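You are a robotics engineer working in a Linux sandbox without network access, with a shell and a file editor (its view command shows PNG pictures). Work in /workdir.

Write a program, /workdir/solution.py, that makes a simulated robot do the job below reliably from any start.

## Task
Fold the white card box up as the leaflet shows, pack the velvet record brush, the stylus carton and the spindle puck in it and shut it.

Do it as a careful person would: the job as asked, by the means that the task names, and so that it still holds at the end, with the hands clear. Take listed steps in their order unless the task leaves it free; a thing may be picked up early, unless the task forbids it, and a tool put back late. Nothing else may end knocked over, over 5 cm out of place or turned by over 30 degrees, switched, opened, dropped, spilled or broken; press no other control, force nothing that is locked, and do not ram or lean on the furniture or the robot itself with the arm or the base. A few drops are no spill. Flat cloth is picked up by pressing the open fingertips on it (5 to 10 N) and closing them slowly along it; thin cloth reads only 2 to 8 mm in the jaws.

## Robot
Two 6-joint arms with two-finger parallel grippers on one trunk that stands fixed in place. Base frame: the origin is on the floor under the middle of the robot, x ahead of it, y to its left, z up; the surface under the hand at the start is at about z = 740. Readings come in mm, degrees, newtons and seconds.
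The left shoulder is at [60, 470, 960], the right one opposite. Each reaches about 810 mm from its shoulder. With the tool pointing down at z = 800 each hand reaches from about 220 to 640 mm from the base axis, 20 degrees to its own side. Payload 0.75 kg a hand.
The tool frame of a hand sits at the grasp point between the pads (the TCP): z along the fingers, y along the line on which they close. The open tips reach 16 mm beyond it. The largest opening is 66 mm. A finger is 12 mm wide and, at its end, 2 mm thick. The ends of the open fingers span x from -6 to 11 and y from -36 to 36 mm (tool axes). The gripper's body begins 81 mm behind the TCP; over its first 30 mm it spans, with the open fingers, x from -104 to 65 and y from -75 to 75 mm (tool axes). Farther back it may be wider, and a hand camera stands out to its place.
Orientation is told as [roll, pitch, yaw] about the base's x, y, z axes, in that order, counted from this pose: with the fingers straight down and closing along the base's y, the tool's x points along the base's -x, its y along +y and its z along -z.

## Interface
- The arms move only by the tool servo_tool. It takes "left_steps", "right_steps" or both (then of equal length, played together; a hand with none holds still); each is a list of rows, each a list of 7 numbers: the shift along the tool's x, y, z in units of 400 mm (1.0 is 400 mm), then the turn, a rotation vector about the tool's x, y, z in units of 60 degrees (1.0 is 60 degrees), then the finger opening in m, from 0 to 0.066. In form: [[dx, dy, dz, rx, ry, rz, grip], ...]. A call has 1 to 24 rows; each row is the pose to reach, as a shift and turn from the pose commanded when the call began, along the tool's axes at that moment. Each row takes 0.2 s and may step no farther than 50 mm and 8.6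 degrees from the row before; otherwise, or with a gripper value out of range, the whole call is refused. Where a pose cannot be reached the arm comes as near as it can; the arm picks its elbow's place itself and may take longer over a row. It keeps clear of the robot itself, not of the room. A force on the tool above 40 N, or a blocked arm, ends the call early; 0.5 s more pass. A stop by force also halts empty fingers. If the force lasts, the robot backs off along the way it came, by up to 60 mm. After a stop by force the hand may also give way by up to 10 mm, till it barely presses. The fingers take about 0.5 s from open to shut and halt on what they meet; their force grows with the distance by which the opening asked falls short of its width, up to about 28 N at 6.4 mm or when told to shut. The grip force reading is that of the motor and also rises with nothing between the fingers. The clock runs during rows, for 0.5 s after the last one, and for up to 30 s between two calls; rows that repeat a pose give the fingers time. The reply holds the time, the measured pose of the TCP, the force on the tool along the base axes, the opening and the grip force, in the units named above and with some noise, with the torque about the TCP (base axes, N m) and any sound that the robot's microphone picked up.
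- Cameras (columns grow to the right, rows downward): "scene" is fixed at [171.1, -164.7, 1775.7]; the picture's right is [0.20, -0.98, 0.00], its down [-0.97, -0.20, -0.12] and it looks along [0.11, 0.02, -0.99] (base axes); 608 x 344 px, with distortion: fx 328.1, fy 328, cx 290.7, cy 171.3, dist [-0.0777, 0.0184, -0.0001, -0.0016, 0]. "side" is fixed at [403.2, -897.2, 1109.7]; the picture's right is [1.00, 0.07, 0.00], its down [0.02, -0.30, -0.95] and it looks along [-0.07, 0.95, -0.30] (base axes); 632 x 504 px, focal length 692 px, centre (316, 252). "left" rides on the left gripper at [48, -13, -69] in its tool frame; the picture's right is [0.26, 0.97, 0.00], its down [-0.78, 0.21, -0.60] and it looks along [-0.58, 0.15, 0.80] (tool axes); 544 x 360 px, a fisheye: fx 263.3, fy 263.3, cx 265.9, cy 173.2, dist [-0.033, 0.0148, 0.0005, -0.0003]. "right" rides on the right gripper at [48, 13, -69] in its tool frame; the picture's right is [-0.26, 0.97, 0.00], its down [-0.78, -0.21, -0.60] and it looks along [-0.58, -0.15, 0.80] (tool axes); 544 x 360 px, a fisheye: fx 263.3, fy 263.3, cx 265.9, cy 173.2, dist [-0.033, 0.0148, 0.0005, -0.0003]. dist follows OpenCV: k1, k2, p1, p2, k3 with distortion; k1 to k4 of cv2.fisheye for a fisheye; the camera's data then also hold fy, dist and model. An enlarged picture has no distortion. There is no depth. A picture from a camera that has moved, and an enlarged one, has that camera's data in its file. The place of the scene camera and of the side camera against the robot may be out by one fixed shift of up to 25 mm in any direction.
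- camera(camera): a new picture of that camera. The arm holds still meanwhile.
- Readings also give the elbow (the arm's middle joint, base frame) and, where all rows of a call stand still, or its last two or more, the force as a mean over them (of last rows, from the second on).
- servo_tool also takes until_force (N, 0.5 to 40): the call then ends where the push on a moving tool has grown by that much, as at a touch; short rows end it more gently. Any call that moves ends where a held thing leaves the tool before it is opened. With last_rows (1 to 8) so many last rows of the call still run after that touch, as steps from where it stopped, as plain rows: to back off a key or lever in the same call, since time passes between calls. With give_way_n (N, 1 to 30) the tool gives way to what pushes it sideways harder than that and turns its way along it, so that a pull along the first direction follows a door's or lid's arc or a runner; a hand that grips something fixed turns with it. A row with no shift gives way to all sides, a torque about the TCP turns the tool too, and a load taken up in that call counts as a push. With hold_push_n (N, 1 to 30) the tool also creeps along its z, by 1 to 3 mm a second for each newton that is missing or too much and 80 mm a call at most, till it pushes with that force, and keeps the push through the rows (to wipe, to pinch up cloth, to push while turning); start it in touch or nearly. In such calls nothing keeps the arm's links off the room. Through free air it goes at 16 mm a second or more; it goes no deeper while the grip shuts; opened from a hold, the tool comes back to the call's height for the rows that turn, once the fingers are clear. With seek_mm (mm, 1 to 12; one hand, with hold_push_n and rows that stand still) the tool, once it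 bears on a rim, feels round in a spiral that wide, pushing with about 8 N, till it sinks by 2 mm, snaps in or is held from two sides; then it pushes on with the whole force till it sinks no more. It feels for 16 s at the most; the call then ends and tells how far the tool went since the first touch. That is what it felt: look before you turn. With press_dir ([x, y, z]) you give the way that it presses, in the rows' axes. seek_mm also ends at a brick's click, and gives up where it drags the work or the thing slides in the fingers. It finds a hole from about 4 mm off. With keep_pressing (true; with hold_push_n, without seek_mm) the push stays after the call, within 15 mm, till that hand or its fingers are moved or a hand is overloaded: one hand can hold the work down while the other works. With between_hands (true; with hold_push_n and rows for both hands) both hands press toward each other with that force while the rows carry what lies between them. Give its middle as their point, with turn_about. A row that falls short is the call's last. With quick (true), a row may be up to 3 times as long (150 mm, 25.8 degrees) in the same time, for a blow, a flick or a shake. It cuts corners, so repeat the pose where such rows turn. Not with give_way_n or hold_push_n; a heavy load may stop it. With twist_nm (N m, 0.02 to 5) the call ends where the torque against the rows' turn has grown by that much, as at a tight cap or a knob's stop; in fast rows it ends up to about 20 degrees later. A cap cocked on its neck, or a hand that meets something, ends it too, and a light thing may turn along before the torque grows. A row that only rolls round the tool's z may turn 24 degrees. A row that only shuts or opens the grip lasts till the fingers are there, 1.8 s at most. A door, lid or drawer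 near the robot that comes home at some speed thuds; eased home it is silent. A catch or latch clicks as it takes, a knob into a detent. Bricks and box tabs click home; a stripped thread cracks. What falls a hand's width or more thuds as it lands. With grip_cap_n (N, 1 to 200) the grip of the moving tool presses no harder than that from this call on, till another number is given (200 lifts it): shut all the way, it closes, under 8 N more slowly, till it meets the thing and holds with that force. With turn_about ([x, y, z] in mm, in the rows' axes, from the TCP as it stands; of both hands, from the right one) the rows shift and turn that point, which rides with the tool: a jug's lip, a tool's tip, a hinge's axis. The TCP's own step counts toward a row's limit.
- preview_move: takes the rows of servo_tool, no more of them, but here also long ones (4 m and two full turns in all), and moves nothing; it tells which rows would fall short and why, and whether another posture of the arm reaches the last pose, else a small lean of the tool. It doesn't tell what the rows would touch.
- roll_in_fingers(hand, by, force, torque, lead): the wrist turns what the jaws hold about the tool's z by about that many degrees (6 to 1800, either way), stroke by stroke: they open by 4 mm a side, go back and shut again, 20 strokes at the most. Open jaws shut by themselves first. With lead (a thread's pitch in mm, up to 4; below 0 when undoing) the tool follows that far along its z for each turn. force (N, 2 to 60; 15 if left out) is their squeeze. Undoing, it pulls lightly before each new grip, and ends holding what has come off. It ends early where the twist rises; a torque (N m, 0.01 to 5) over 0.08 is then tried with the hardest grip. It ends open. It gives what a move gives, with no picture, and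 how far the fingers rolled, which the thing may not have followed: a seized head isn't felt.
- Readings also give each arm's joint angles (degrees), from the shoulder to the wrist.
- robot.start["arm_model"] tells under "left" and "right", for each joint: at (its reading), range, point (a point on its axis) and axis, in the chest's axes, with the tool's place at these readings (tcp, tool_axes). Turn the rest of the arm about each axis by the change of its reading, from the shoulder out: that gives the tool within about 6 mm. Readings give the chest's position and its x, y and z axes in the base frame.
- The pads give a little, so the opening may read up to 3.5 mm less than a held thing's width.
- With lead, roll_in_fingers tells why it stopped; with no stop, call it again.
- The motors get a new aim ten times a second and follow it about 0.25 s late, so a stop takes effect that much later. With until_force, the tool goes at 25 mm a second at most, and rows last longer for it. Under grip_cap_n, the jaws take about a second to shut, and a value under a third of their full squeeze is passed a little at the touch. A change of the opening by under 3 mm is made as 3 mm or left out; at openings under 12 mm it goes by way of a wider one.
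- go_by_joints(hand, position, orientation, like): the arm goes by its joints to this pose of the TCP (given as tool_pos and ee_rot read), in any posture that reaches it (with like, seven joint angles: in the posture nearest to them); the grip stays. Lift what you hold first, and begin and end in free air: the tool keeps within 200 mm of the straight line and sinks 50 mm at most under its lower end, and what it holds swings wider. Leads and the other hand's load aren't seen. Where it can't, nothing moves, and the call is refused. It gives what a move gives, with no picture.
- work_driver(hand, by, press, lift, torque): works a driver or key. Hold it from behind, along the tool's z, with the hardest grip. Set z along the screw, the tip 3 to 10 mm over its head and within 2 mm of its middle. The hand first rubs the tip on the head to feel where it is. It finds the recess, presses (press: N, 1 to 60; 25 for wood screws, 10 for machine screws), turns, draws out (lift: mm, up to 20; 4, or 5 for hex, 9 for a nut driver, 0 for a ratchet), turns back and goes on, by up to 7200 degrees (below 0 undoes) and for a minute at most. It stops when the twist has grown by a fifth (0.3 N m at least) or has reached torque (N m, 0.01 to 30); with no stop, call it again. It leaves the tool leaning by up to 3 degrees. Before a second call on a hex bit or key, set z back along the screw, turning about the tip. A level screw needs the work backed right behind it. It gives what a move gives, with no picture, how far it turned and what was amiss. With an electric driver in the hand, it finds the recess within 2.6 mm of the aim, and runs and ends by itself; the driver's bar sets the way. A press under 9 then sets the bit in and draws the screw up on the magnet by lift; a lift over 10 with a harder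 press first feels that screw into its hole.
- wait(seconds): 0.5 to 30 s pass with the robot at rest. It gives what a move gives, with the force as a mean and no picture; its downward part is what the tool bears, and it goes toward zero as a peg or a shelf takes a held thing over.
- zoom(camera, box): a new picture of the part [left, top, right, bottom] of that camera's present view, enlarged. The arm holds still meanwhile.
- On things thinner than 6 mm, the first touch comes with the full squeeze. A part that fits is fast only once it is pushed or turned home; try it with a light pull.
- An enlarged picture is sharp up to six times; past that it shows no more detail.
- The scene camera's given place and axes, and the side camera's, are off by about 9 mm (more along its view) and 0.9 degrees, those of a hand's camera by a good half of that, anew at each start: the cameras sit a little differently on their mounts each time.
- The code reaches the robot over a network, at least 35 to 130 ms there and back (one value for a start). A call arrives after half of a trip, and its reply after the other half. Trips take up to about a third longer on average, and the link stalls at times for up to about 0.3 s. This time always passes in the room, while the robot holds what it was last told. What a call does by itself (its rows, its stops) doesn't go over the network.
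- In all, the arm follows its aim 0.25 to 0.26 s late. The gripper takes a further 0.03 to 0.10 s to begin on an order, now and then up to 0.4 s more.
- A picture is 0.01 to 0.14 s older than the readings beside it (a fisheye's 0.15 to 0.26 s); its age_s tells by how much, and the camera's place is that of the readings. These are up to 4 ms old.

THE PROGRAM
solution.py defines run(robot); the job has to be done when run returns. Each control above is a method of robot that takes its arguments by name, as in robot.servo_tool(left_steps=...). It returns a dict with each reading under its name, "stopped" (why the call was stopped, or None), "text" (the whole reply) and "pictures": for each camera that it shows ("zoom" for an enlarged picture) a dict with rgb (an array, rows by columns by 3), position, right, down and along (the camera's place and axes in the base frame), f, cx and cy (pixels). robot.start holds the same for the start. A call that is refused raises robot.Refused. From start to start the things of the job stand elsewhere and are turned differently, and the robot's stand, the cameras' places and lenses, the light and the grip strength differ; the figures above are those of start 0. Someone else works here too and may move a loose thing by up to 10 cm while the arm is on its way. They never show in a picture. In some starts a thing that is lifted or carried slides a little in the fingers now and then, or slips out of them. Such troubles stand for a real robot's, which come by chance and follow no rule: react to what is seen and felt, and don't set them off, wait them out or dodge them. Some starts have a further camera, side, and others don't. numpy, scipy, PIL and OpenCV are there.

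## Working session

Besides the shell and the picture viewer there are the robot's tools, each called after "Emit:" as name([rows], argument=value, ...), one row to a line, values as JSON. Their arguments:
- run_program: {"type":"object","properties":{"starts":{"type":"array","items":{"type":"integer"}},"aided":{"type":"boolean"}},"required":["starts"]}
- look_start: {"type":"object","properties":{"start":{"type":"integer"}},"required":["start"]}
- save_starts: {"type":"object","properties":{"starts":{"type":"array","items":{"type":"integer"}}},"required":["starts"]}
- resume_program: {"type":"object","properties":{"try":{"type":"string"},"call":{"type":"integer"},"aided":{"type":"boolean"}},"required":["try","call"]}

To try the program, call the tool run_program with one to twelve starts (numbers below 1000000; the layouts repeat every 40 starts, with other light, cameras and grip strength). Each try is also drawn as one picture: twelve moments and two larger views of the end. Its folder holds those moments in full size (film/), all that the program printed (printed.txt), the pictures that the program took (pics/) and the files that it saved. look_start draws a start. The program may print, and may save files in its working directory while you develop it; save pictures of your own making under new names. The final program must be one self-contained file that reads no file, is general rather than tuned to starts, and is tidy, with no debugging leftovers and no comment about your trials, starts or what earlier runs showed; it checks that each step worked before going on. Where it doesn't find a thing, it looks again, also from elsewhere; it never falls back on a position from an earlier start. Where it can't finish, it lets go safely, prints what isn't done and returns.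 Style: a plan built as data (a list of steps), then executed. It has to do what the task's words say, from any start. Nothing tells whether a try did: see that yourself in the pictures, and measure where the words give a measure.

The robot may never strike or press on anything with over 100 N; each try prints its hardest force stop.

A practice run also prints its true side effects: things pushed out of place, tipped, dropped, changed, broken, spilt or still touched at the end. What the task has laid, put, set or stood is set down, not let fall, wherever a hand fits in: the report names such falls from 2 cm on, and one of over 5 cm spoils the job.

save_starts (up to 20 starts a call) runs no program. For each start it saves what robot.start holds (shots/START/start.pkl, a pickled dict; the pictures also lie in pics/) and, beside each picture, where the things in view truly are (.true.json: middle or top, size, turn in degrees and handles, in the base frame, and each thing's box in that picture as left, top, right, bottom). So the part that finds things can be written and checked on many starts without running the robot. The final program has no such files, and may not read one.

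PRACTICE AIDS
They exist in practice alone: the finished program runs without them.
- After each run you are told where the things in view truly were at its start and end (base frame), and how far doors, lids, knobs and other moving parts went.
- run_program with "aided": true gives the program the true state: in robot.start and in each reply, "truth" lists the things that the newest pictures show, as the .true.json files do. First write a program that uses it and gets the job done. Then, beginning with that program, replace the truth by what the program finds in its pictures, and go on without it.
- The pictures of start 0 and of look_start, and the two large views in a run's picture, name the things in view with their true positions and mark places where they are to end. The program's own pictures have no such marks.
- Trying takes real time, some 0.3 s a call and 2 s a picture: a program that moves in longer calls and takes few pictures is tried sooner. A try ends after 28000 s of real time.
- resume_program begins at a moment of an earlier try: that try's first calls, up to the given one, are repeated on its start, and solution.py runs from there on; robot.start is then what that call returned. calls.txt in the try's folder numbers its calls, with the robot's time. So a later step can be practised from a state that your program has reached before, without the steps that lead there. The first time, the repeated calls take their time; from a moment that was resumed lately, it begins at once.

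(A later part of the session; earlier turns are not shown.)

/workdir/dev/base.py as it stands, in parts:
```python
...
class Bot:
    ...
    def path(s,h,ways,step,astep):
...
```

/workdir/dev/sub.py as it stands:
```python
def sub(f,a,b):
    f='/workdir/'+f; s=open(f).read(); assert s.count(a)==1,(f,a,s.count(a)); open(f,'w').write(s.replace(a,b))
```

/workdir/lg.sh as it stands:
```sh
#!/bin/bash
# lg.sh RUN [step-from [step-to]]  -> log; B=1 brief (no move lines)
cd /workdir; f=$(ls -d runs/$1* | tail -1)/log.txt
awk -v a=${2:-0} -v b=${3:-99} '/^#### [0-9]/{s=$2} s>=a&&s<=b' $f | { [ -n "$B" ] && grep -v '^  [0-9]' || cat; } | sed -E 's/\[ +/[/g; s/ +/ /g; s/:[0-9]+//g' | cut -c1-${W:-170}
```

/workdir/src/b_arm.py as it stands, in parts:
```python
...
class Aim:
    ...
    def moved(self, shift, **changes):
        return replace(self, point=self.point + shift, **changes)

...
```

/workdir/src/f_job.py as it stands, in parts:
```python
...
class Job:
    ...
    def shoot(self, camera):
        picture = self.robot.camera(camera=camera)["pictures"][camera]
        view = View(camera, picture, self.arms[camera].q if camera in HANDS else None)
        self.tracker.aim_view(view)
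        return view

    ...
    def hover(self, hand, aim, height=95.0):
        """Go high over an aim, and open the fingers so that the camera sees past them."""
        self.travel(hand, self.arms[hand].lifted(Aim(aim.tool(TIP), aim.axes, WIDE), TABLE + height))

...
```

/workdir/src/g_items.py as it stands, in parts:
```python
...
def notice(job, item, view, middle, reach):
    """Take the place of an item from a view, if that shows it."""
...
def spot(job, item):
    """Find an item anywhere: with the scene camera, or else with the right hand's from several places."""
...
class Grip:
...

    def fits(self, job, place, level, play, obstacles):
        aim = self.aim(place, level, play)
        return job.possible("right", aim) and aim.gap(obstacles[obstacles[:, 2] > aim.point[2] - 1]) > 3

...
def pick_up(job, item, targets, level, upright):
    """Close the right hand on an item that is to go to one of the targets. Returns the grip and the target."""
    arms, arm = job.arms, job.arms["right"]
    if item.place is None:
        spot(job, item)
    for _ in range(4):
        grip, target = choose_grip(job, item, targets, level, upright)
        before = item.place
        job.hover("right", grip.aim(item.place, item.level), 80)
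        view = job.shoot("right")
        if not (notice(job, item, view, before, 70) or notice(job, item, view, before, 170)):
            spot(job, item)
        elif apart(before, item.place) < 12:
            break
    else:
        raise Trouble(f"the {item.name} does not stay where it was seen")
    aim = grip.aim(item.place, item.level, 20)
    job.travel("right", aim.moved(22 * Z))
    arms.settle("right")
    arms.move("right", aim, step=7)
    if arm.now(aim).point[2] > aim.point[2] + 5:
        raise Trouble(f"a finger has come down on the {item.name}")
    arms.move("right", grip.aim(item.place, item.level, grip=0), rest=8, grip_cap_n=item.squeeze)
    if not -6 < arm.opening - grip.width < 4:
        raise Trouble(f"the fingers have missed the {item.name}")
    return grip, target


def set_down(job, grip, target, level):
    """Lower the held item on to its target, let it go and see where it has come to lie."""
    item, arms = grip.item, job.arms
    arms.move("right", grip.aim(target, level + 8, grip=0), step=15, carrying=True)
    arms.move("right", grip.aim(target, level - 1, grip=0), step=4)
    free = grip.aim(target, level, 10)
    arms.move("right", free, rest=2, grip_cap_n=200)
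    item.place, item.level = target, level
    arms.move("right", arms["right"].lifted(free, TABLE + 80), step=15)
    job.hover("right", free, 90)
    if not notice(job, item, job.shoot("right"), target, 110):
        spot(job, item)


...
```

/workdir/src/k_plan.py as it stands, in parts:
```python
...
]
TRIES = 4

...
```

```bash
cd /workdir; for s in 1 3 6; do echo "=== $s"; grep -E '^####|While|broke|!!|FAIL|Trace|Error' runs/062_start$s/log.txt | cut -c1-190; done
```

```text
=== 1
#### 0 find the blank, the table's edges and the leaflet call 0 t=0
#### 1 calibrate the left hand call 7 t=16.9
#### 2 calibrate the right hand call 29 t=97.0
#### 3 make room for folding call 48 t=149.6
!! stopped stopped in row 8 (right hand): the held thing left the tool; the commanded pose is now the measured one
While trying to make room for folding: stopped in row 8 (right hand): the held thing left the tool; the commanded pose is now the measured one
#### 4 fold the right side call 105 t=271.4
#### 5 fold the left side call 185 t=454.0
!! stopped stopped in row 15 (left hand): the held thing left the tool; the commanded pose is now the measured one
!! stopped stopped in row 2 (left hand): the held thing left the tool; the commanded pose is now the measured one
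#### 6 turn the right front ear in call 258 t=616.1
#### 7 turn the left front ear in call 297 t=708.3
#### 8 turn the right back ear in call 320 t=763.6
#### 9 turn the left back ear in call 343 t=821.0
#### 10 fold the inner wall call 366 t=874.8
#### 11 roll the front wall over the ears call 379 t=901.9
!! heard click, click
#### 12 fold the right wing call 407 t=971.9
#### 13 fold the left wing call 439 t=1038.8
#### 14 fold the flap call 488 t=1144.2
#### 15 fold the back wall and the lid up call 519 t=1204.9
!! stopped stopped in row 4 (right hand): the held thing left the tool; the commanded pose is now the measured one
#### 16 pack the velvet record brush call 570 t=1362.1
#### 17 pack the stylus carton call 589 t=1400.8
#### 18 pack the spindle puck call 607 t=1439.6
#### 19 shut the lid call 623 t=1473.8
!! stopped stopped in row 5 (right hand): the held thing left the tool; the commanded pose is now the measured one
#### ALL DONE  {'box': (414, -35, 741, -6, 0), 'brush': (410, -18, 753, -6, 0), 'carton': (381, -65, 752, 83, 0), 'puck': (441, -71, 751, -30, 0), 'LS': 89.3, 'LBE': 89.5, 'LFE': 89.6, 'BW':
=== 3
#### 0 find the blank, the table's edges and the leaflet call 0 t=0
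#### 1 calibrate the left hand call 7 t=16.1
#### 2 calibrate the right hand call 26 t=84.0
#### 3 make room for folding call 48 t=160.4
While trying to make room for folding: the fingers have missed the spindle puck
While trying to make room for folding: the velvet record brush does not stay where it was seen
While trying to make room for folding: the velvet record brush does not stay where it was seen
While trying to make room for folding: the velvet record brush does not stay where it was seen
#### FAILED 3
=== 6
#### 0 find the blank, the table's edges and the leaflet call 0 t=0
#### 1 calibrate the left hand call 7 t=15.9
#### 2 calibrate the right hand call 28 t=85.3
#### 3 make room for folding call 50 t=154.2
#### 4 fold the right side call 89 t=236.3
#### 5 fold the left side call 162 t=400.5
#### 6 turn the right front ear in call 235 t=561.9
#### 7 turn the left front ear in call 273 t=652.4
#### 8 turn the right back ear in call 301 t=718.9
#### 9 turn the left back ear in call 324 t=775.8
#### 10 fold the inner wall call 347 t=829.2
#### 11 roll the front wall over the ears call 360 t=856.8
!! heard click, click
#### 12 fold the right wing call 386 t=922.3
#### 13 fold the left wing call 419 t=988.7
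#### 14 fold the flap call 452 t=1057.9
#### 15 fold the back wall and the lid up call 484 t=1119.0
!! stopped stopped in row 6 (right hand): the held thing left the tool; the commanded pose is now the measured one
#### 16 pack the velvet record brush call 513 t=1201.4
#### 17 pack the stylus carton call 533 t=1239.3
#### 18 pack the spindle puck call 550 t=1276.2
#### 19 shut the lid call 567 t=1311.5
#### ALL DONE  {'box': (421, -42, 741, -1, 0), 'brush': (420, -19, 753, -1, 0), 'carton': (389, -73, 752, -91, 0), 'puck': (451, -75, 751, 63, 0), 'BW': 87.6, 'RS': 90.1, 'RBE': 89.5, 'LS': 
```

View /workdir/runs/062_start1/film.png

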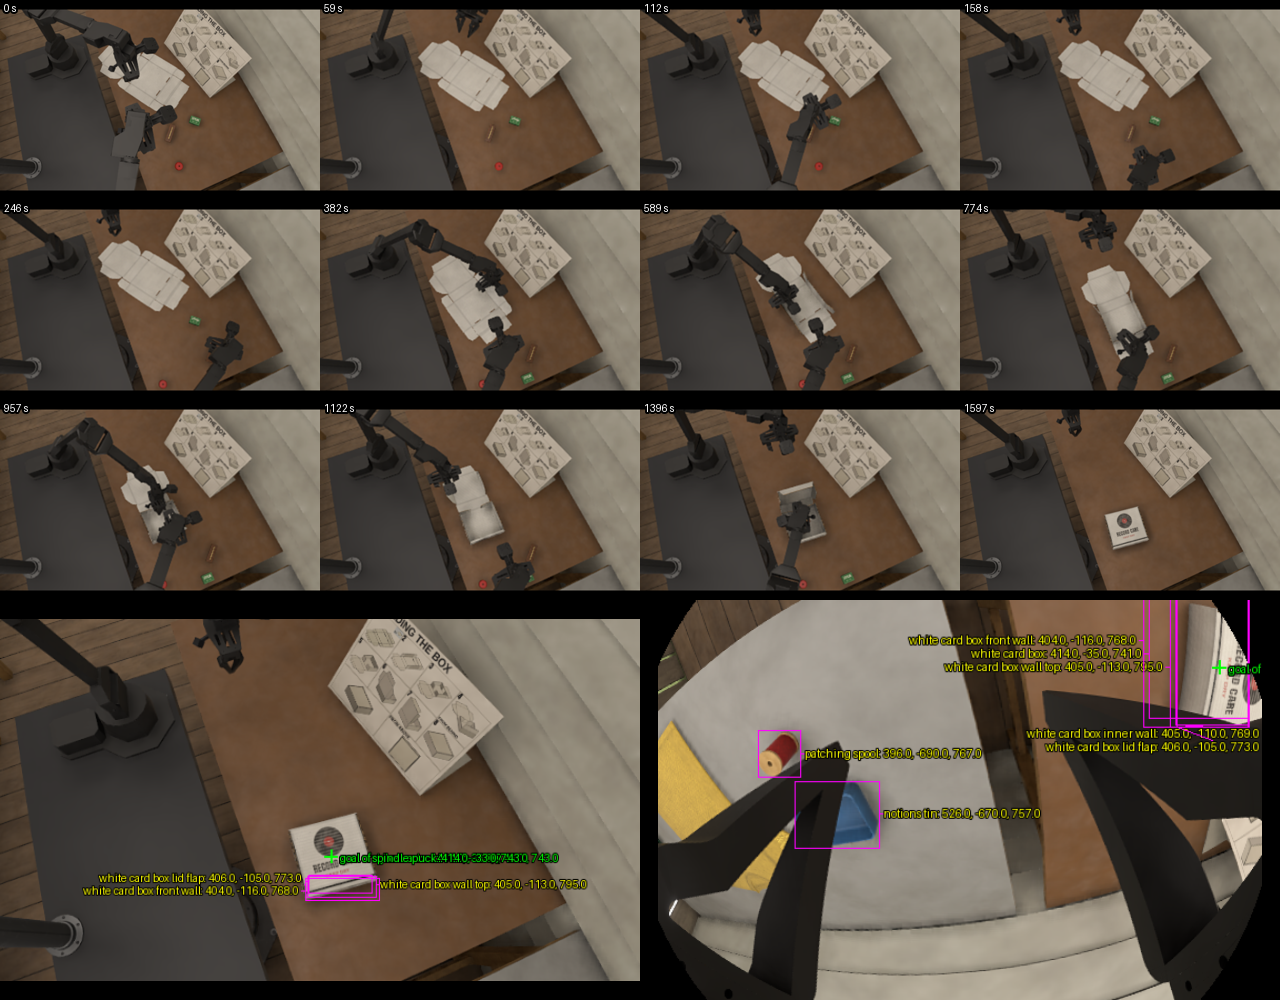

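```bash
cd /workdir && cp -r src bak/src_062; B=1 W=170 ./lg.sh 062_start3 3 3; echo; W=170 ./lg.sh 062_start1 3 3 | head -50
```

```text
#### 3 make room for folding call 48 t=160.4
* 49 take_stock<do s ok 415/421 at [375.6 124. -5.7] d[2.6 -4. -0.7]
+ 49 take_stock<do s brush (array([610.2, -119.4, 68.4]), np.float64(0.0), array([-0.8, -8.4, -1.6]))
+ 49 take_stock<do s carton (array([512.9, -229.4, -50.2]), np.float64(0.0), array([-1.1, -6.4, -0.2]))
+ 49 take_stock<do s puck (array([341., -195., 0.]), np.float64(0.0), array([-2., -4., -58.]))
> grip stylus carton 0 0 0 [512.9 -229.4 -50.2] -> [510. -270. -90.] 0.0s
+ 52 pick_up<move_item r carton (array([509.9, -232.6, -50.8]), np.float64(0.0), array([-4.1, -9.6, -0.8]))
+ 62 set_down<move_item r carton (array([505.5, -272.5, -90. ]), np.float64(0.0), array([-6.5, -8.5, 0. ]))
> grip spindle puck 0 0 0 [341. -195. 0.] -> [300. -270. 0.] 0.0s
+ 64 pick_up<move_item r puck (array([339.5, -196. , 0. ]), np.float64(0.0), array([-3.5, -5. , -58. ]))
While trying to make room for folding: the fingers have missed the spindle puck
* 73 look<look_again l+r ok 666/699 at [375.9 123.8 -5.7] d[2.9 -4.2 -0.7]
* 77 take_stock<do s ok 418/423 at [375.9 123.8 -5.7] d[2.9 -4.2 -0.7]
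+ 77 take_stock<do s brush (array([610.2, -119.7, 68.6]), np.float64(0.0), array([-0.8, -8.7, -1.4]))
+ 77 take_stock<do s carton (array([510.5, -271. , -90. ]), np.float64(0.0), array([-1.5, -7. , 0. ]))
+ 77 take_stock<do s puck (array([307.5, -280. , 0. ]), np.float64(0.0), array([-2.5, -4. , -56. ]))
> grip velvet record brush 0 0 -32 [610.2 -119.7 68.6] -> [555. -210. 45.] 0.0s
+ 80 pick_up<move_item r brush not seen
+ 80 pick_up<move_item r brush not seen
* 83 take_stock<spot s ok 417/423 at [375.9 123.8 -5.7] d[2.9 -4.2 -0.7]
+ 83 take_stock<spot s brush (array([610.2, -119.7, 68.8]), np.float64(0.0), array([-0.8, -8.7, -1.2]))
+ 83 take_stock<spot s carton (array([510., -271., -90.]), np.float64(0.0), array([-2., -7., 0.]))
+ 83 take_stock<spot s puck (array([307.1, -279.7, 0. ]), np.float64(0.0), array([-2.9, -3.7, -56. ]))
> grip velvet record brush 0 0 -32 [610.2 -119.7 68.8] -> [555. -210. 45.] 0.0s
+ 86 pick_up<move_item r brush not seen
+ 86 pick_up<move_item r brush not seen
* 89 take_stock<spot s ok 418/423 at [375.9 123.8 -5.7] d[2.9 -4.2 -0.7]
+ 89 take_stock<spot s brush (array([610.3, -119.7, 68.6]), np.float64(0.0), array([-0.7, -8.7, -1.4]))
+ 89 take_stock<spot s carton (array([510., -271., -90.]), np.float64(0.0), array([-2., -7., 0.]))
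+ 89 take_stock<spot s puck (array([307.5, -280. , 0. ]), np.float64(0.0), array([-2.5, -4. , -56. ]))
> grip velvet record brush 0 0 -32 [610.3 -119.7 68.6] -> [555. -210. 45.] 0.0s
+ 92 pick_up<move_item r brush not seen
+ 92 pick_up<move_item r brush not seen
* 95 take_stock<spot s ok 418/423 at [375.9 123.8 -5.7] d[2.9 -4.2 -0.7]
+ 95 take_stock<spot s brush (array([610.2, -119.7, 68.8]), np.float64(0.0), array([-0.8, -8.7, -1.2]))
+ 95 take_stock<spot s carton (array([509.5, -271. , -90. ]), np.float64(0.0), array([-2.5, -7. , 0. ]))
+ 95 take_stock<spot s puck (array([307.5, -280. , 0. ]), np.float64(0.0), array([-2.5, -4. , -56. ]))
> grip velvet record brush 0 0 -32 [610.2 -119.7 68.8] -> [555. -210. 45.] 0.0s
+ 98 pick_up<move_item r brush not seen
+ 98 pick_up<move_item r brush not seen
* 101 take_stock<spot s ok 418/423 at [375.9 123.8 -5.7] d[2.9 -4.2 -0.7]
+ 101 take_stock<spot s brush (array([610.2, -119.7, 68.6]), np.float64(0.0), array([-0.8, -8.7, -1.4]))
+ 101 take_stock<spot s carton (array([509.5, -271. , -90. ]), np.float64(0.0), array([-2.5, -7. , 0. ]))
+ 101 take_stock<spot s puck (array([307.5, -280. , 0. ]), np.float64(0.0), array([-2.5, -4. , -56. ]))
While trying to make room for folding: the velvet record brush does not stay where it was seen
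* 106 look<look_again l+r ok 669/688 at [375.9 123.9 -5.7] d[2.9 -4.1 -0.7]
* 110 take_stock<do s ok 418/423 at [375.9 123.9 -5.7] d[2.9 -4.1 -0.7]
+ 110 take_stock<do s brush (array([610.3, -119.7, 68.8]), np.float64(0.0), array([-0.7, -8.7, -1.2]))
+ 110 take_stock<do s carton (array([510., -271., -90.]), np.float64(0.0), array([-2., -7., 0.]))
+ 110 take_stock<do s puck (array([307.5, -280. , 0. ]), np.float64(0.0), array([-2.5, -4. , -56. ]))
> grip velvet record brush 0 0 -32 [610.3 -119.7 68.8] -> [555. -210. 45.] 0.0s
+ 113 pick_up<move_item r brush not seen
+ 113 pick_up<move_item r brush not seen
* 116 take_stock<spot s ok 418/423 at [375.9 123.9 -5.7] d[2.9 -4.1 -0.7]
+ 116 take_stock<spot s brush (array([610.2, -119.7, 68.8]), np.float64(0.0), array([-0.8, -8.7, -1.2]))
+ 116 take_stock<spot s carton (array([510.5, -271. , -90. ]), np.float64(0.0), array([-1.5, -7. , 0. ]))
+ 116 take_stock<spot s puck (array([307.5, -280. , 0. ]), np.float64(0.0), array([-2.5, -4. , -56. ]))
> grip velvet record brush 0 0 -32 [610.2 -119.7 68.8] -> [555. -210. 45.] 0.0s
+ 119 pick_up<move_item r brush not seen
+ 119 pick_up<move_item r brush not seen
* 122 take_stock<spot s ok 418/423 at [375.9 123.9 -5.7] d[2.9 -4.1 -0.7]
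+ 122 take_stock<spot s brush (array([610.2, -119.7, 68.6]), np.float64(0.0), array([-0.8, -8.7, -1.4]))
+ 122 take_stock<spot s carton (array([510.5, -271. , -90. ]), np.float64(0.0), array([-1.5, -7. , 0. ]))
+ 122 take_stock<spot s puck (array([307.5, -280. , 0. ]), np.float64(0.0), array([-2.5, -4. , -56. ]))
> grip velvet record brush 0 0 -32 [610.2 -119.7 68.6] -> [555. -210. 45.] 0.0s
+ 125 pick_up<move_item r brush not seen
+ 125 pick_up<move_item r brush not seen
* 128 take_stock<spot s ok 417/423 at [375.9 123.9 -5.7] d[2.9 -4.1 -0.7]
+ 128 take_stock<spot s brush (array([610.2, -119.7, 68.6]), np.float64(0.0), array([-0.8, -8.7, -1.4]))
+ 128 take_stock<spot s carton (array([510., -271., -90.]), np.float64(0.0), array([-2., -7., 0.]))
+ 128 take_stock<spot s puck (array([307.5, -280. , 0. ]), np.float64(0.0), array([-2.5, -4. , -56. ]))
> grip velvet record brush 0 0 -32 [610.2 -119.7 68.6] -> [555. -210. 45.] 0.0s
+ 131 pick_up<move_item r brush not seen
+ 131 pick_up<move_item r brush not seen
* 134 take_stock<spot s ok 418/423 at [375.9 123.9 -5.7] d[2.9 -4.1 -0.7]
+ 134 take_stock<spot s brush (array([610.3, -119.7, 68.8]), np.float64(0.0), array([-0.7, -8.7, -1.2]))
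+ 134 take_stock<spot s carton (array([510.5, -271. , -90. ]), np.float64(0.0), array([-1.5, -7. , 0. ]))
+ 134 take_stock<spot s puck (array([307.5, -280. , 0. ]), np.float64(0.0), array([-2.5, -4. , -56. ]))
While trying to make room for folding: the velvet record brush does not stay where it was seen
* 139 look<look_again l+r ok 669/697 at [375.8 123.7 -5.7] d[2.8 -4.3 -0.7]
* 143 take_stock<do s ok 417/423 at [375.8 123.7 -5.7] d[2.8 -4.3 -0.7]
+ 143 take_stock<do s brush (array([610.2, -119.7, 68.6]), np.float64(0.0), array([-0.8, -8.7, -1.4]))
+ 143 take_stock<do s carton (array([510., -271., -90.]), np.float64(0.0), array([-2., -7., 0.]))
+ 143 take_stock<do s puck (array([307.5, -280. , 0. ]), np.float64(0.0), array([-2.5, -4. , -56. ]))
> grip velvet record brush 0 0 -32 [610.2 -119.7 68.6] -> [555. -210. 45.] 0.0s
+ 146 pick_up<move_item r brush not seen
+ 146 pick_up<move_item r brush not seen
* 149 take_stock<spot s ok 417/423 at [375.8 123.7 -5.7] d[2.8 -4.3 -0.7]
+ 149 take_stock<spot s brush (array([610.2, -119.7, 68.8]), np.float64(0.0), array([-0.8, -8.7, -1.2]))
+ 149 take_stock<spot s carton (array([509.5, -271. , -90. ]), np.float64(0.0), array([-2.5, -7. , 0. ]))
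+ 149 take_stock<spot s puck (array([307.5, -280. , 0. ]), np.float64(0.0), array([-2.5, -4. , -56. ]))
> grip velvet record brush 0 0 -32 [610.2 -119.7 68.8] -> [555. -210. 45.] 0.0s
+ 152 pick_up<move_item r brush not seen
+ 152 pick_up<move_item r brush not seen
* 155 take_stock<spot s ok 418/423 at [375.8 123.7 -5.7] d[2.8 -4.3 -0.7]
+ 155 take_stock<spot s brush (array([610.2, -119.7, 69. ]), np.float64(0.0), array([-0.8, -8.7, -1. ]))
+ 155 take_stock<spot s carton (array([509.5, -271. , -90. ]), np.float64(0.0), array([-2.5, -7. , 0. ]))
+ 155 take_stock<spot s puck (array([307.5, -280. , 0. ]), np.float64(0.0), array([-2.5, -4. , -56. ]))
> grip velvet record brush 0 0 -32 [610.2 -119.7 69. ] -> [555. -210. 45.] 0.0s
+ 158 pick_up<move_item r brush not seen
+ 158 pick_up<move_item r brush not seen
* 161 take_stock<spot s ok 418/423 at [375.8 123.7 -5.7] d[2.8 -4.3 -0.7]
+ 161 take_stock<spot s brush (array([610.1, -119.7, 68.2]), np.float64(0.0), array([-0.9, -8.7, -1.8]))
+ 161 take_stock<spot s carton (array([509.5, -271. , -90. ]), np.float64(0.0), array([-2.5, -7. , 0. ]))
+ 161 take_stock<spot s puck (array([307.5, -280. , 0. ]), np.float64(0.0), array([-2.5, -4. , -56. ]))
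> grip velvet record brush 0 0 -32 [610.1 -119.7 68.2] -> [555. -210. 45.] 0.0s
+ 164 pick_up<move_item r brush not seen
+ 164 pick_up<move_item r brush not seen
* 167 take_stock<spot s ok 417/423 at [375.8 123.7 -5.7] d[2.8 -4.3 -0.7]
+ 167 take_stock<spot s brush (array([610.2, -119.7, 68.6]), np.float64(0.0), array([-0.8, -8.7, -1.4]))
+ 167 take_stock<spot s carton (array([509.5, -271. , -90. ]), np.float64(0.0), array([-2.5, -7. , 0. ]))
+ 167 take_stock<spot s puck (array([307.5, -280. , 0. ]), np.float64(0.0), array([-2.5, -4. , -56. ]))
While trying to make room for folding: the velvet record brush does not stay where it was seen
#### FAILED 3

#### 3 make room for folding call 48 t=149.6
* 49 take_stock<do s ok 402/408 at [446.5 249.9 33.5] d[-3.5 0.9 -0.5]
+ 49 take_stock<do s brush (array([423.2, -63.7, 48. ]), np.float64(0.0), array([-3.8, 0.3, 0. ]))
+ 49 take_stock<do s carton (array([565. , -51.3, -43.3]), np.float64(0.0), array([-3. , -0.3, -2.3]))
+ 49 take_stock<do s puck (array([400., -224., 0.]), np.float64(0.0), array([-5., -1., -89.]))
> grip spindle puck 0 0 0 [400. -224. 0.] -> [300. -270. 0.] 0.0s
 50 travel<hover r [-300.9 -369. 79.1] e [-0.7 0.5 -0.9] F [-11 0 2] o66.0/0.1 
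+ 51 pick_up<move_item r puck (array([404. , -222.5, 0. ]), np.float64(0.0), array([-1. , 0.5, -89. ]))
 52 travel<pick_up r [-294.9 -369.5 28. ] e [1.2 1.1 1. ] F [3 1 4] o57.9/0.0 
 53 pick_up<move_item r [-295.1 -369.8 6.6] e [1. 0.8 1.6] F [3 1 4] o57.9/0.1 
 54 pick_up<move_item r [-295.4 -370. 5.9] e [0.7 0.5 0.9] F [4 0 7] o37.5/8.8 
!! stopped stopped in row 8 (right hand): the held thing left the tool; the commanded pose is now the measured one
 55 move_item<park r [-386.9 -355.6 15.6] e [0. 0. 0.] F [1 0 1] o9.9/0.1 puck=(371,-250,748,-113,0)
While trying to make room for folding: stopped in row 8 (right hand): the held thing left the tool; the commanded pose is now the measured one
 56 withdraw<recover r [-388.3 -356.1 99. ] e [-1.2 -0.3 -1. ] F [-3 -1 -6] o21.6/0.0 
 58 travel<watch l [64.5 161.8 244.6] e [1.1 -0.1 -0.4] F [-7 6 -2] o66.0/0.0 
 60 travel<watch r [-258.4 -321.2 149.9] e [-1.8 0.6 -0.1] F [-13 -2 -2] o66.0/0.1 
* 62 look<look_again l+r ok 599/632 at [448.7 250.3 33.6] d[-1.3 1.3 -0.4]
 64 travel<go_home l [0.4 214.7 249.3] e [0. -0.6 -0.7] F [7 -6 2] o66.0/0.1 
 66 travel<go_home r [-474.3 -500.7 250. ] e [0.7 0.6 0. ] F [9 -3 1] o66.0/0.0 
* 67 take_stock<do s ok 400/407 at [448.6 250.3 33.6] d[-1.4 1.3 -0.4]
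+ 67 take_stock<do s brush (array([425.5, -63. , 47.7]), np.float64(0.0), array([-1.5, 1. , -0.3]))
+ 67 take_stock<do s carton (array([567.3, -50.6, -43.4]), np.float64(0.0), array([-0.7, 0.4, -2.4]))
+ 67 take_stock<do s puck (array([368.5, -250.5, 0. ]), np.float64(0.0), array([-2.5, -0.5, -67. ]))
> grip spindle puck 0 0 0 [368.5 -250.5 0. ] -> [300. -270. 0.] 0.0s
 68 travel<hover r [-344.6 -372.4 79.1] e [-1. 0.6 -0.9] F [-9 -1 2] o66.0/0.1 
+ 69 pick_up<move_item r puck (array([370.5, -250. , 0. ]), np.float64(0.0), array([-0.5, 0. , -67. ]))
 70 travel<pick_up r [-340.9 -371.8 27.7] e [0.8 2. 0.7] F [3 0 4] o57.9/0.0 
 71 pick_up<move_item r [-341.5 -372.4 5.8] e [0.2 1.3 0.8] F [2 0 4] o57.9/0.0 
 72 pick_up<move_item r [-343.8 -372.6 4.2] e [-2.1 1.1 -0.8] F [2 0 6] o37.2/8.4 
 73 move_item<park r [-409.1 -351.5 14.9] e [2.4 -0.1 -0.1] F [8 0 -6] o37.2/9.0 puck=(305,-269,759,-113,1)
 74 set_down<move_item r [-409.8 -351.3 12.6] e [1.7 0.2 -0.4] F [2 0 3] o37.2/8.8 puck=(304,-269,757,-113,1)
 75 set_down<move_item r [-410.1 -351.4 4.1] e [1.4 0.1 0.1] F [3 0 7] o37.2/8.9 puck=(304,-269,749,-113,0)
 76 set_down<move_item r [-412.1 -350.6 4.1] e [-0.6 0.9 -0.9] F [6 1 -4] o48.0/0.1 
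 77 set_down<move_item r [-413.2 -349.7 79.6] e [-1.7 1.8 -0.4] F [-2 1 -8] o48.0/0.1 
 78 travel<hover r [-413.4 -350.7 89.7] e [-1.9 0.8 -0.3] F [-1 0 -8] o66.0/0.1 
+ 79 set_down<move_item r puck (array([303. , -269.5, 0. ]), np.float64(0.0), array([-1. , -0.5, -67. ]))
> grip velvet record brush 0 0 0 [425.5 -63. 47.7] -> [570. -225. 45.] 0.0s
 81 travel<hover r [-192.9 -247.3 80.5] e [-0.4 1. 0.5] F [-17 -5 0] o66.0/0.1 
+ 82 pick_up<move_item r brush (array([425.3, -63.2, 48. ]), np.float64(0.0), array([-1.7, 0.8, 0. ]))
 83 travel<pick_up r [-192.8 -247.2 27.4] e [-0.1 1.2 0.4] F [2 1 2] o50.1/0.1 
 84 pick_up<move_item r [-193. -247.5 6. ] e [-0.3 0.9 1. ] F [4 1 2] o50.1/0.1 
 85 pick_up<move_item r [-195.3 -247.9 3. ] e [-2.6 0.5 -2. ] F [-10 -3 3] o29.4/8.4 
 86 move_item<park r [-162.2 -464.2 14.8] e [-0.6 -1. -0.2] F [-21 4 1] o29.4/8.4 brush=(573,-228,760,-135,0)
 87 set_down<move_item r [-160.9 -464.5 13.1] e [0.7 -1.3 0.1] F [-20 2 2] o29.4/8.3 
 88 set_down<move_item r [-159.7 -464.8 4.9] e [1.9 -1.6 0.9] F [-9 2 4] o29.4/8.8 brush=(575,-227,751,-135,1)
 89 set_down<move_item r [-159.2 -464.8 6.4] e [2.4 -1.6 1.4] F [12 -1 0] o40.5/0.0 
 90 set_down<move_item r [-162.3 -463.8 79.3] e [-0.7 -0.6 -0.7] F [-3 0 -5] o40.5/0.1 
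 91 travel<hover r [-161.4 -464. 89.8] e [0.2 -0.8 -0.2] F [-3 1 -6] o66.0/0.1 
+ 92 set_down<move_item r brush (array([574.8, -224.3, 44.3]), np.float64(0.0), array([-0.2, 2.7, -0.7]))
```

```bash
cd /workdir && W=170 ./lg.sh 062_start3 3 3 | sed -n 6,32p; ls runs/062_start3/pics | sed -n 1,200p | tr '\n' ' ' | cut -c1-900; cat dev/mont.py | head -30
```

```text
> grip stylus carton 0 0 0 [512.9 -229.4 -50.2] -> [510. -270. -90.] 0.0s
 51 travel<hover r [172.2 -338.9 80.4] e [0.3 -1. 0.4] F [-12 -7 1] o66.0/0.0 
+ 52 pick_up<move_item r carton (array([509.9, -232.6, -50.8]), np.float64(0.0), array([-4.1, -9.6, -0.8]))
 53 travel<pick_up r [168.8 -341.9 26.4] e [-0.5 -0.6 -0.6] F [3 3 4] o58.0/0.0 
 54 pick_up<move_item r [168.1 -343. 3.6] e [-1.1 -1.6 -1.4] F [0 0 4] o58.0/0.2 
 55 pick_up<move_item r [167.8 -343.2 2.4] e [-1.4 -1.8 -2.6] F [0 0 6] o37.0/7.5 carton=(511,-225,749,130,0)
 56 move_item<park r [173.5 -379.3 13.5] e [0.4 -0.7 -1.5] F [13 8 -4] o37.0/7.8 carton=(514,-262,760,91,0)
 57 set_down<move_item r [171.4 -381.1 10.9] e [-1.7 -2.5 -2.1] F [4 4 2] o37.0/7.3 carton=(512,-263,758,90,0)
 58 set_down<move_item r [170.9 -381.4 2.6] e [-2.2 -2.8 -1.4] F [-5 -3 6] o37.0/7.1 carton=(512,-264,749,90,0)
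 59 set_down<move_item r [169.7 -381.4 2. ] e [-3.5 -2.8 -3. ] F [-3 0 0] o48.0/0.1 
 60 set_down<move_item r [173.6 -379.2 80.7] e [0.4 -0.6 0.7] F [-2 0 -6] o48.0/0.1 
 61 travel<hover r [174.7 -379.5 90.4] e [1.6 -0.9 0.4] F [-2 -1 -7] o66.0/0.1 
+ 62 set_down<move_item r carton (array([505.5, -272.5, -90. ]), np.float64(0.0), array([-6.5, -8.5, 0. ]))
> grip spindle puck 0 0 0 [341. -195. 0.] -> [300. -270. 0.] 0.0s
 63 travel<hover r [-1.9 -320.4 79.9] e [0.7 0.5 -0.1] F [8 9 -4] o66.0/0.1 
+ 64 pick_up<move_item r puck (array([339.5, -196. , 0. ]), np.float64(0.0), array([-3.5, -5. , -58. ]))
 65 travel<pick_up r [-4.6 -324. 26.4] e [-0.6 -2. -0.6] F [3 2 4] o58.0/0.1 puck=(310,-276,748,-124,0)
 66 pick_up<move_item r [-6. -323.7 2.6] e [-2.1 -1.7 -2.4] F [-1 0 4] o58.0/0.0 
 67 pick_up<move_item r [-5.9 -324. 1.4] e [-2. -2. -3.6] F [0 1 2] o0.0/16.9 
While trying to make room for folding: the fingers have missed the spindle puck
 68 withdraw<recover r [-5.3 -322.5 99.6] e [0.6 1.3 -0.4] F [1 -2 -8] o0.0/17.0 
 69 travel<watch l [-29.1 294.5 244.8] e [0.5 0.1 -0.2] F [-9 1 -3] o66.0/0.0 
 71 travel<watch r [29.1 -281.8 150.2] e [0.7 0.8 0.2] F [-7 -10 -2] o65.6/0.0 
* 73 look<look_again l+r ok 666/699 at [375.9 123.8 -5.7] d[2.9 -4.2 -0.7]
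 74 travel<go_home l [-76.3 300.4 249.6] e [0. 0.4 -0.4] F [10 0 2] o66.0/0.1 
 76 travel<go_home r [8.6 -554.3 248.8] e [-1.2 1.4 -1.2] F [10 4 2] o65.6/0.1 
* 77 take_stock<do s ok 418/423 at [375.9 123.8 -5.7] d[2.9 -4.2 -0.7]
000_left.json 000_left.png 000_right.json 000_right.png 000_scene.json 000_scene.png 000_side.json 000_side.png 009_scene.json 009_scene.png 012_left.json 012_left.png 016_left.json 016_left.png 021_left.json 021_left.png 025_left.json 025_left.png 029_left.json 029_left.png 033_left.json 033_left.png 039_right.json 039_right.png 043_right.json 043_right.png 050_right.json 050_right.png 057_right.json 057_right.png 061_right.json 061_right.png 064_right.json 064_right.png 068_scene.json 068_scene.png 072_right.json 072_right.png 083_right.json 083_right.png 086_right.json 086_right.png 096_left.json 096_left.png 097_right.json 097_right.png 102_scene.json 102_scene.png 105_right.json 105_right.png 109_scene.json 109_scene.png 112_right.json 112_right.png 116_scene.json 116_scene.png 119_right.json 119_right.png 123_scene.json 123_scene.png 126_right.json 126_right.png 130_scene.json 130_
import cv2,numpy as np,glob,sys
def mont(fs,cols=3,w=520,out='pics/a.png',gam=.8):
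    I=[]
    for f in fs:
        i=cv2.imread(f); i=cv2.resize(i,(w,int(i.shape[0]*w/i.shape[1])),interpolation=cv2.INTER_AREA); i=(255*(i/255.)**gam).astype(np.uint8)
        cv2.putText(i,f.split('/')[-1][:-4],(4,14),0,.5,(0,255,255),1); I.append(i)
    H=max(i.shape[0] for i in I); I=[cv2.copyMakeBorder(i,0,H-i.shape[0],0,0,0) for i in I]
    while len(I)%cols: I.append(I[0]*0)
    cv2.imwrite(out,np.vstack([np.hstack(I[k:k+cols]) for k in range(0,len(I),cols)]))
if __name__=='__main__':
    d=sorted(glob.glob('runs/'+sys.argv[1]+'*'))[-1] if sys.argv[1]!='last' else sorted(glob.glob('runs/*'))[-1]
    fs=[f for f in sorted(glob.glob(d+'/'+sys.argv[2]+'.png')) if '/000_' not in f]
    if len(sys.argv)>3: fs=eval('fs['+sys.argv[3]+']') if ':' in sys.argv[3] else [fs[int(k)] for k in sys.argv[3].split(',')]
    cols=int(sys.argv[4]) if len(sys.argv)>4 else 3
    mont(fs,min(cols,len(fs)),int(sys.argv[5]) if len(sys.argv)>5 else 480); print(d,len(fs))
def plot(panels,out='pics/a.png',W=330,H=300):
    """panels: list of (title,[(x,y),...])"""
    I=[]; cols=[(0,0,255),(0,150,0),(255,0,0),(0,150,200),(200,0,200),(100,100,100)]
    for t,S in panels:
        im=np.full((H,W,3),255,np.uint8); X=np.concatenate([s[0] for s in S]); Y=np.concatenate([s[1] for s in S])
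        x0,x1,y0,y1=X.min(),X.max()+1e-9,Y.min(),Y.max()+1e-9
        f=lambda x,y:(int(15+(x-x0)/(x1-x0)*(W-30)),int(H-15-(y-y0)/(y1-y0)*(H-45)))
        cv2.line(im,f(0,y0),f(0,y1),(200,200,200)); cv2.line(im,f(x0,0),f(x1,0),(200,200,200))
        for k,(x,y) in enumerate(S):
            P=[f(a,b) for a,b in zip(x,y)]; cv2.polylines(im,[np.array(P)],False,cols[k%6],1,cv2.LINE_AA)
            for p in P: cv2.circle(im,p,2,cols[k%6],-1)
        cv2.putText(im,f'{t} x {x0:.1f}..{x1:.1f} y {y0:.1f}..{y1:.1f}',(4,14),0,.45,(0,0,0),1); I.append(im)
    cv2.imwrite(out,np.hstack(I))
```

```bash
cd /workdir && python3 dev/mont.py 062_start3 'pics/105_right' 0:1 1 800; cat dev/rp.py
```

```text
runs/062_start3 1
# replay recorded looks: python3 dev/rp.py RUN n1,n2 -> overlays
exec(open('dev/off.py').read())
class R: start=pickle.load(open('shots/8/start.pkl','rb'))
ABBR={'right side':'RS','left side':'LS','right front ear':'RFE','left front ear':'LFE','right back ear':'RBE','left back ear':'LBE','front wall':'FW','wall top':'WT','inner wall':'IW','back wall':'BW','lid':'LID','right wing':'RW','left wing':'LW','flap':'FL'}
_fit=Tracker.fit
def fit(s,*a):
    global LAST; LAST=(s,*_fit(s,*a)); return LAST[1:]
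Tracker.fit=fit
def replay(r,args=None):
    job=Job(R); job.tracker.state=r['state'].copy(); job.tracker.doubt=r['doubt'].copy(); V=[View(*v) for v in r['views']]; t=time.time()
    ok=job.match(V,*(args or r['args'])); T,p,f=LAST; b=T.box
    print(r['n'],ok,f'{f.sum()}/{len(f)} {time.time()-t:.1f}s',b.place,*[f"{ABBR[n]}={b.angle[n]:.0f}({r['truth'].get(ABBR[n],0)-b.angle[n]:+.0f},{f[p==n].sum()}/{(p==n).sum()})" for n in CREASES if abs(r['truth'].get(ABBR[n],0)-b.angle[n])>2 or f[p==n].sum()<.6*(p==n).sum()-2])
    return T,V
if __name__=='__main__' and len(sys.argv)>2:
    rec=pickle.load(open(sorted(glob.glob('runs/'+sys.argv[1]+'*/rec.pkl'))[-1],'rb')); I=[]
    for r in rec:
        if sys.argv[2]=='all' or str(r['n']) in sys.argv[2].split(','):
            T,V=replay(r); I+=[overlay(T,v,scale=1) for v in V]
    grid(I[:12],min(len(I),3 if len(I)!=4 else 2))
```

View /workdir/pics/a.png

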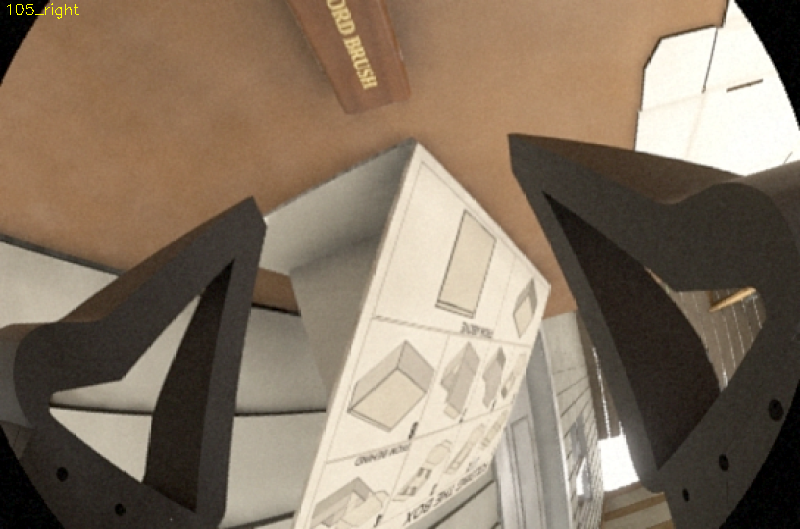

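```bash
cd /workdir && python3 - <<'EOF'
import sys; sys.path.insert(0,'dev')
from sub import sub
sub('src/g_items.py','''    def fits(self, job''','''    def view(self, job, place, level):
        """A picture from where the hand, drawn back from this grip, has the item in full view."""
        aim = self.aim(place, level)
        job.hover("right", aim.moved(aim.axes @ [10, 0, -80]), 75)
        return job.shoot("right")

    def fits(self, job''')
sub('src/g_items.py','''        job.hover("right", grip.aim(item.place, item.level), 80)
        view = job.shoot("right")
        if not (notice(job, item, view, before, 70) or notice(job, item, view, before, 170)):
            spot(job, item)
        elif apart''','''        view = grip.view(job, item.place, item.level)
        if not (notice(job, item, view, before, 70) or notice(job, item, view, before, 170)):
            spot(job, item)
        if apart''')
sub('src/g_items.py','''    job.hover("right", free, 90)
    if not notice(job, item, job.shoot("right"), target, 110):''','''    if not notice(job, item, grip.view(job, target, level), target, 110):''')
sub('src/k_plan.py','TRIES = 4','TRIES = 6')
EOF
W=190 ./lg.sh 062_start1 15 15 | grep -v 'travel<watch'; W=190 ./lg.sh 062_start1 19 19 | tail -32 | grep -v 'travel<watch'
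```

```text
#### 15 fold the back wall and the lid up call 519 t=1204.9
 521 travel<hover r [0.5 -81. 119.8] e [0.5 -0.3 -0.2] F [3 1 3] o66.0/0.1 
* 523 look<approach r+l ok 368/395 at [404.4 -6.1 -1.2] d[-2.6 0.9 -0.2]
 524 travel<press r [0.7 -74.9 63.1] e [0.7 1.1 0.8] F [1 0 3] o13.5/0.1 
 525 press<hold_down r [-0.8 -74.9 55.1] e [-0.8 1.1 -1.2] F [5 5 10] o15.6/5.0 BW=-1.9
* 526 look<do l ok 227/262 at [404.3 -6.1 -1.2] d[-2.7 0.9 -0.2]
 528 travel<lift_end l [-2.1 335.9 5.3] e [-2.1 1. 1.3] F [-7 -1 6] o0.0/18.1 box=(406,-8,743,-1,1)
 529 settle<lift_end l [0.3 335.5 3.9] e [0.3 0.6 -0.1] F [-7 1 6] o0.0/17.6 
 530 lift_end<do l [0.5 292. 3.9] e [0.5 0.1 -0.1] F [-5 2 4] o0.0/18.3 FL=63.8
 531 lift_end<do l [2.4 228.2 130.1] e [2.4 0.9 -0.6] F [1 3 -6] o0.0/18.0 box=(406,-11,742,-1,0) LID=37.7 FL=53.4
 532 lift_end<do l [2.5 304.8 52. ] e [2.5 -1.3 -0.7] F [6 -1 -1] o0.0/18.0 LID=12.9
* 535 look<do l ok 206/231 at [403.4 -10.2 -1.3] d[-2.6 0.8 -0.3] BW=1(-1~1.6) LID=12(+1~2.1)
 537 travel<do l [-0.5 307.6 8.5] e [-0.5 1.6 -0.5] F [-7 1 6] o0.0/17.9 
 539 do l [1.8 131.5 58.3] e [1.8 3.7 -0.7] F [-8 8 5] o0.0/17.9 box=(406,-11,744,-1,2) BW=20.4 LID=69.3
 540 do l [5.6 67.9 75.5] e [5.6 2.7 2.3] F [-5 6 5] o0.0/17.7 box=(406,-14,741,-2,0) BW=56.7 WT=82.5 LW=100.5 IW=96.7 LID=88.5 RBE=168.1 RW=100.1
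 541 do l [0.3 129.3 64.3] e [0.3 1.3 0.8] F [3 -1 4] o0.0/18.2 LBE=97.4 BW=31.1 LW=89.9 LID=53.7 RBE=98.1 RW=88.4
 542 do l [-1.7 237.7 73.9] e [-1.7 -0.4 0.3] F [9 -3 -7] o0.0/17.9 LID=45.0
!! stopped stopped in row 4 (right hand): the held thing left the tool; the commanded pose is now the measured one
 544 let_go<unhook r [1.3 -126.5 76.7] e [1. -0.7 1.6] F [9 5 -6] o12.9/0.0 box=(408,-9,741,-2,0) BW=22.8 LID=43.8
* 548 look<do l+r ok 292/316 at [406.2 -8. -2.4] d[-1.8 1. -0.4] RBE=93(+5~2.1) LBE=95(+3~2.1) WT=80(+3~0.2) IW=99(-3~0.2) BW=23(+0~0.7) LID=44(-0~0.9)
* 554 look<look_again l+r ok 294/319 at [406.1 -8.4 -2.4] d[-1.9 0.6 -0.4] RBE=93(+5~2.6) LBE=95(+3~2.6) WT=80(+3~0.2) IW=99(-3~0.2) BW=22(+1~0.7) LID=44(-1~0.8)
 555 travel<hover r [-1. -81.4 119.5] e [-1. -0.7 -0.5] F [3 2 3] o66.0/0.1 
* 557 look<approach r+l ok 256/328 at [406.1 -8.4 -2.4] d[-1.9 0.6 -0.4] LBE=95(+3~3.0) WT=80(+3~0.2) IW=99(-3~0.2)
 558 travel<press r [-0.3 -75.9 61.6] e [-0.3 0.1 -0.7] F [0 -2 3] o13.8/0.1 
 559 press<hold_down r [-0.8 -75.9 56.9] e [-0.8 0.1 0.6] F [2 2 12] o15.9/3.9 
* 560 look<do l ok 156/180 at [406.2 -7.7 -2.3] d[-2.8 0.3 -0.3] LBE=95(+3~3.4) WT=80(+3~0.2) IW=99(-3~0.2)
 561 travel<do l [-0.2 214.6 136.4] e [-0.2 0.6 -0.8] F [3 -2 4] o0.0/17.8 
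 562 do l [-1.2 129.1 57.9] e [-1.2 1.3 -1. ] F [-9 6 5] o0.0/17.7 BW=31.9 LID=57.2
 563 do l [5. 66.8 79.8] e [5. 1.5 6.5] F [-7 9 10] o0.0/18.2 box=(411,-11,741,-4,0) LBE=139.6 BW=79.9 FW=90.5 WT=84.7 LW=85.2 IW=94.5 LID=52.9 RW=85.5
 564 do l [-1. 128. 62.4] e [-1. -0.1 -1.2] F [2 -1 3] o0.0/18.4 LBE=97.4 BW=37.6 LID=47.7
 565 do l [-1.1 238.4 72.1] e [-1.1 0.3 -1.4] F [9 -3 -7] o0.0/17.7 
 566 let_go<unhook r [-1.8 -130.6 76.7] e [-0.8 1. -0.2] F [8 5 -6] o13.8/0.1 FW=89.5
* 570 look<do l+r ok 325/337 at [408.6 -8.9 -3.6] d[-2.4 1.1 0.4] LBE=95(+3~3.7) WT=80(+5~0.2) IW=99(-5~0.2) BW=38(-1~1.1) LID=46(+1~1.2)
 647 travel<tuck r [-0.5 -111.1 109.4] e [-0.5 0.2 -0.8] F [3 2 2] o0.0/15.5 
 648 tuck<do r [0.2 -87.5 104.4] e [0.2 -1.1 -0.8] F [-7 -7 2] o0.0/15.0 LID=71.0
 649 tuck<do l [-2. 39.2 71. ] e [-2.2 -0.9 -2.4] F [-10 9 4] o54.6/0.1 box=(414,-38,741,-6,0) brush=(410,-20,753,-5,0) carton=(382,-68,752,84,0) puck=(442,-73,751,-29,0) LID=75.1 FL=54.8
 649 tuck<do r [1.1 -81.8 92.6] e [1.1 1.9 1.6] F [2 0 4] o0.0/16.4 
 650 tuck<do l [-2.5 38.3 70.6] e [-2.8 -1.7 -2.8] F [-11 9 4] o54.9/0.7 LBE=89.3 LID=76.1 RBE=89.8 FL=71.6
 650 tuck<do r [-0.3 -77.6 85.3] e [-0.3 -0. -1. ] F [-6 -10 3] o0.0/16.0 
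 651 tuck<do l [-2.3 39.6 69.2] e [-2.5 -0.4 -4.2] F [-7 9 4] o53.4/2.5 carton=(381,-66,752,83,0) LID=77.1 FL=85.4
 651 tuck<do r [1.3 -71.7 83.8] e [1.3 -1.4 0.6] F [-7 -13 5] o0.0/16.2 
 652 tuck<do l [-1.9 40.3 68.8] e [-2.2 0.6 -3.9] F [-6 9 5] o53.1/2.2 box=(414,-36,741,-6,0) puck=(442,-71,751,-29,0) FL=102.4
 652 tuck<do r [3.1 -66.8 80. ] e [3.1 -2.3 0.3] F [-6 -12 4] o0.0/16.8 
 653 tuck<do l [-2.2 39.9 66.7] e [-2.4 1.4 -2.9] F [-11 12 4] o52.5/1.0 brush=(410,-18,753,-6,0) BW=86.4 LID=80.2 FL=104.2
 653 tuck<do r [1.3 -67.4 71.3] e [1.3 -0.5 1.7] F [4 -1 5] o0.0/16.1 
 654 tuck<do l [-2. 38.8 63.5] e [-2.2 1.1 -3.3] F [-11 11 4] o52.5/0.8 LID=83.5 FL=101.0
 654 tuck<do r [1.3 -69.7 61.5] e [1.3 0.1 1.1] F [3 -1 5] o0.0/16.0 
 655 tuck<do l [-2.1 39. 62.7] e [-2.3 1.6 -3. ] F [-8 5 6] o52.5/0.8 LID=84.4 FL=92.2
 655 tuck<do r [0.3 -83.5 62.2] e [0.3 0.3 -0.2] F [7 7 -6] o0.0/15.9 
 656 tuck<do r [-1. -113.5 91.7] e [-1. 0.2 -0.8] F [8 7 -5] o0.0/15.9 
 657 tuck<do l [-2. 38.3 59.3] e [-2.2 1.6 -3.2] F [-11 9 5] o52.2/1.1 LID=88.4 FL=90.4
 658 tuck<do l [-2.1 38. 57.3] e [-2.3 1.5 -3.6] F [-12 10 5] o52.2/0.0 BW=87.5 LID=90.6 FL=88.8
 659 tuck<do l [0.9 38.4 67.5] e [0.7 -0.1 0.7] F [0 0 -6] o52.2/0.1 
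 660 tuck<do l [0.6 69. 126.2] e [0.4 0.6 -0.7] F [12 -9 -4] o52.2/0.1 
* 665 look<do l+r ok 344/389 at [411.2 -33.6 -6.4] d[-2.8 1.4 -0.4] RBE=99(-9~3.2) LBE=97(-7~3.4) WT=80(+5~0.2) IW=99(-6~0.2) BW=88(-1~1.2) LID=89(+1~1.0) FL=55(+34~2.1)
 667 travel<press r [0.4 -77.8 63.2] e [0.4 0.2 0.9] F [2 3 3] o20.1/0.1 
 668 press<do r [0.7 -77.4 56.5] e [0.7 0.6 0.2] F [3 2 15] o20.1/0.1 WT=86.5 LID=92.3 FL=86.3
 669 let_go<do r [-0.7 -78.7 80.1] e [-1.4 -1.3 -1.4] F [-3 -2 -5] o20.1/0.0 
* 673 look<do l+r ok 325/384 at [411.3 -33.9 -6.6] d[-2.7 1.1 -0.6] RBE=99(-9~3.5) LBE=97(-7~3.7) WT=80(+7~0.2) IW=99(-6~0.2) BW=89(-1~1.4) LID=89(+3~1.1) FL=55(+31~2.6)
 674 travel<go_home l [-134.2 452.8 249.3] e [-0.1 1.3 -0.7] F [9 -1 4] o66.0/0.1 
 675 travel<go_home r [-34.6 -403.3 249.6] e [0.5 -0.5 -0.4] F [9 2 2] o66.0/0.1 
#### ALL DONE {'box': (414, -35, 741, -6, 0), 'brush': (410, -18, 753, -6, 0), 'carton': (381, -65, 752, 83, 0), 'puck': (441, -71, 751, -30, 0), 'LS': 89.3, 'LBE': 89.5, 'LFE': 89.6, 'BW': 
```

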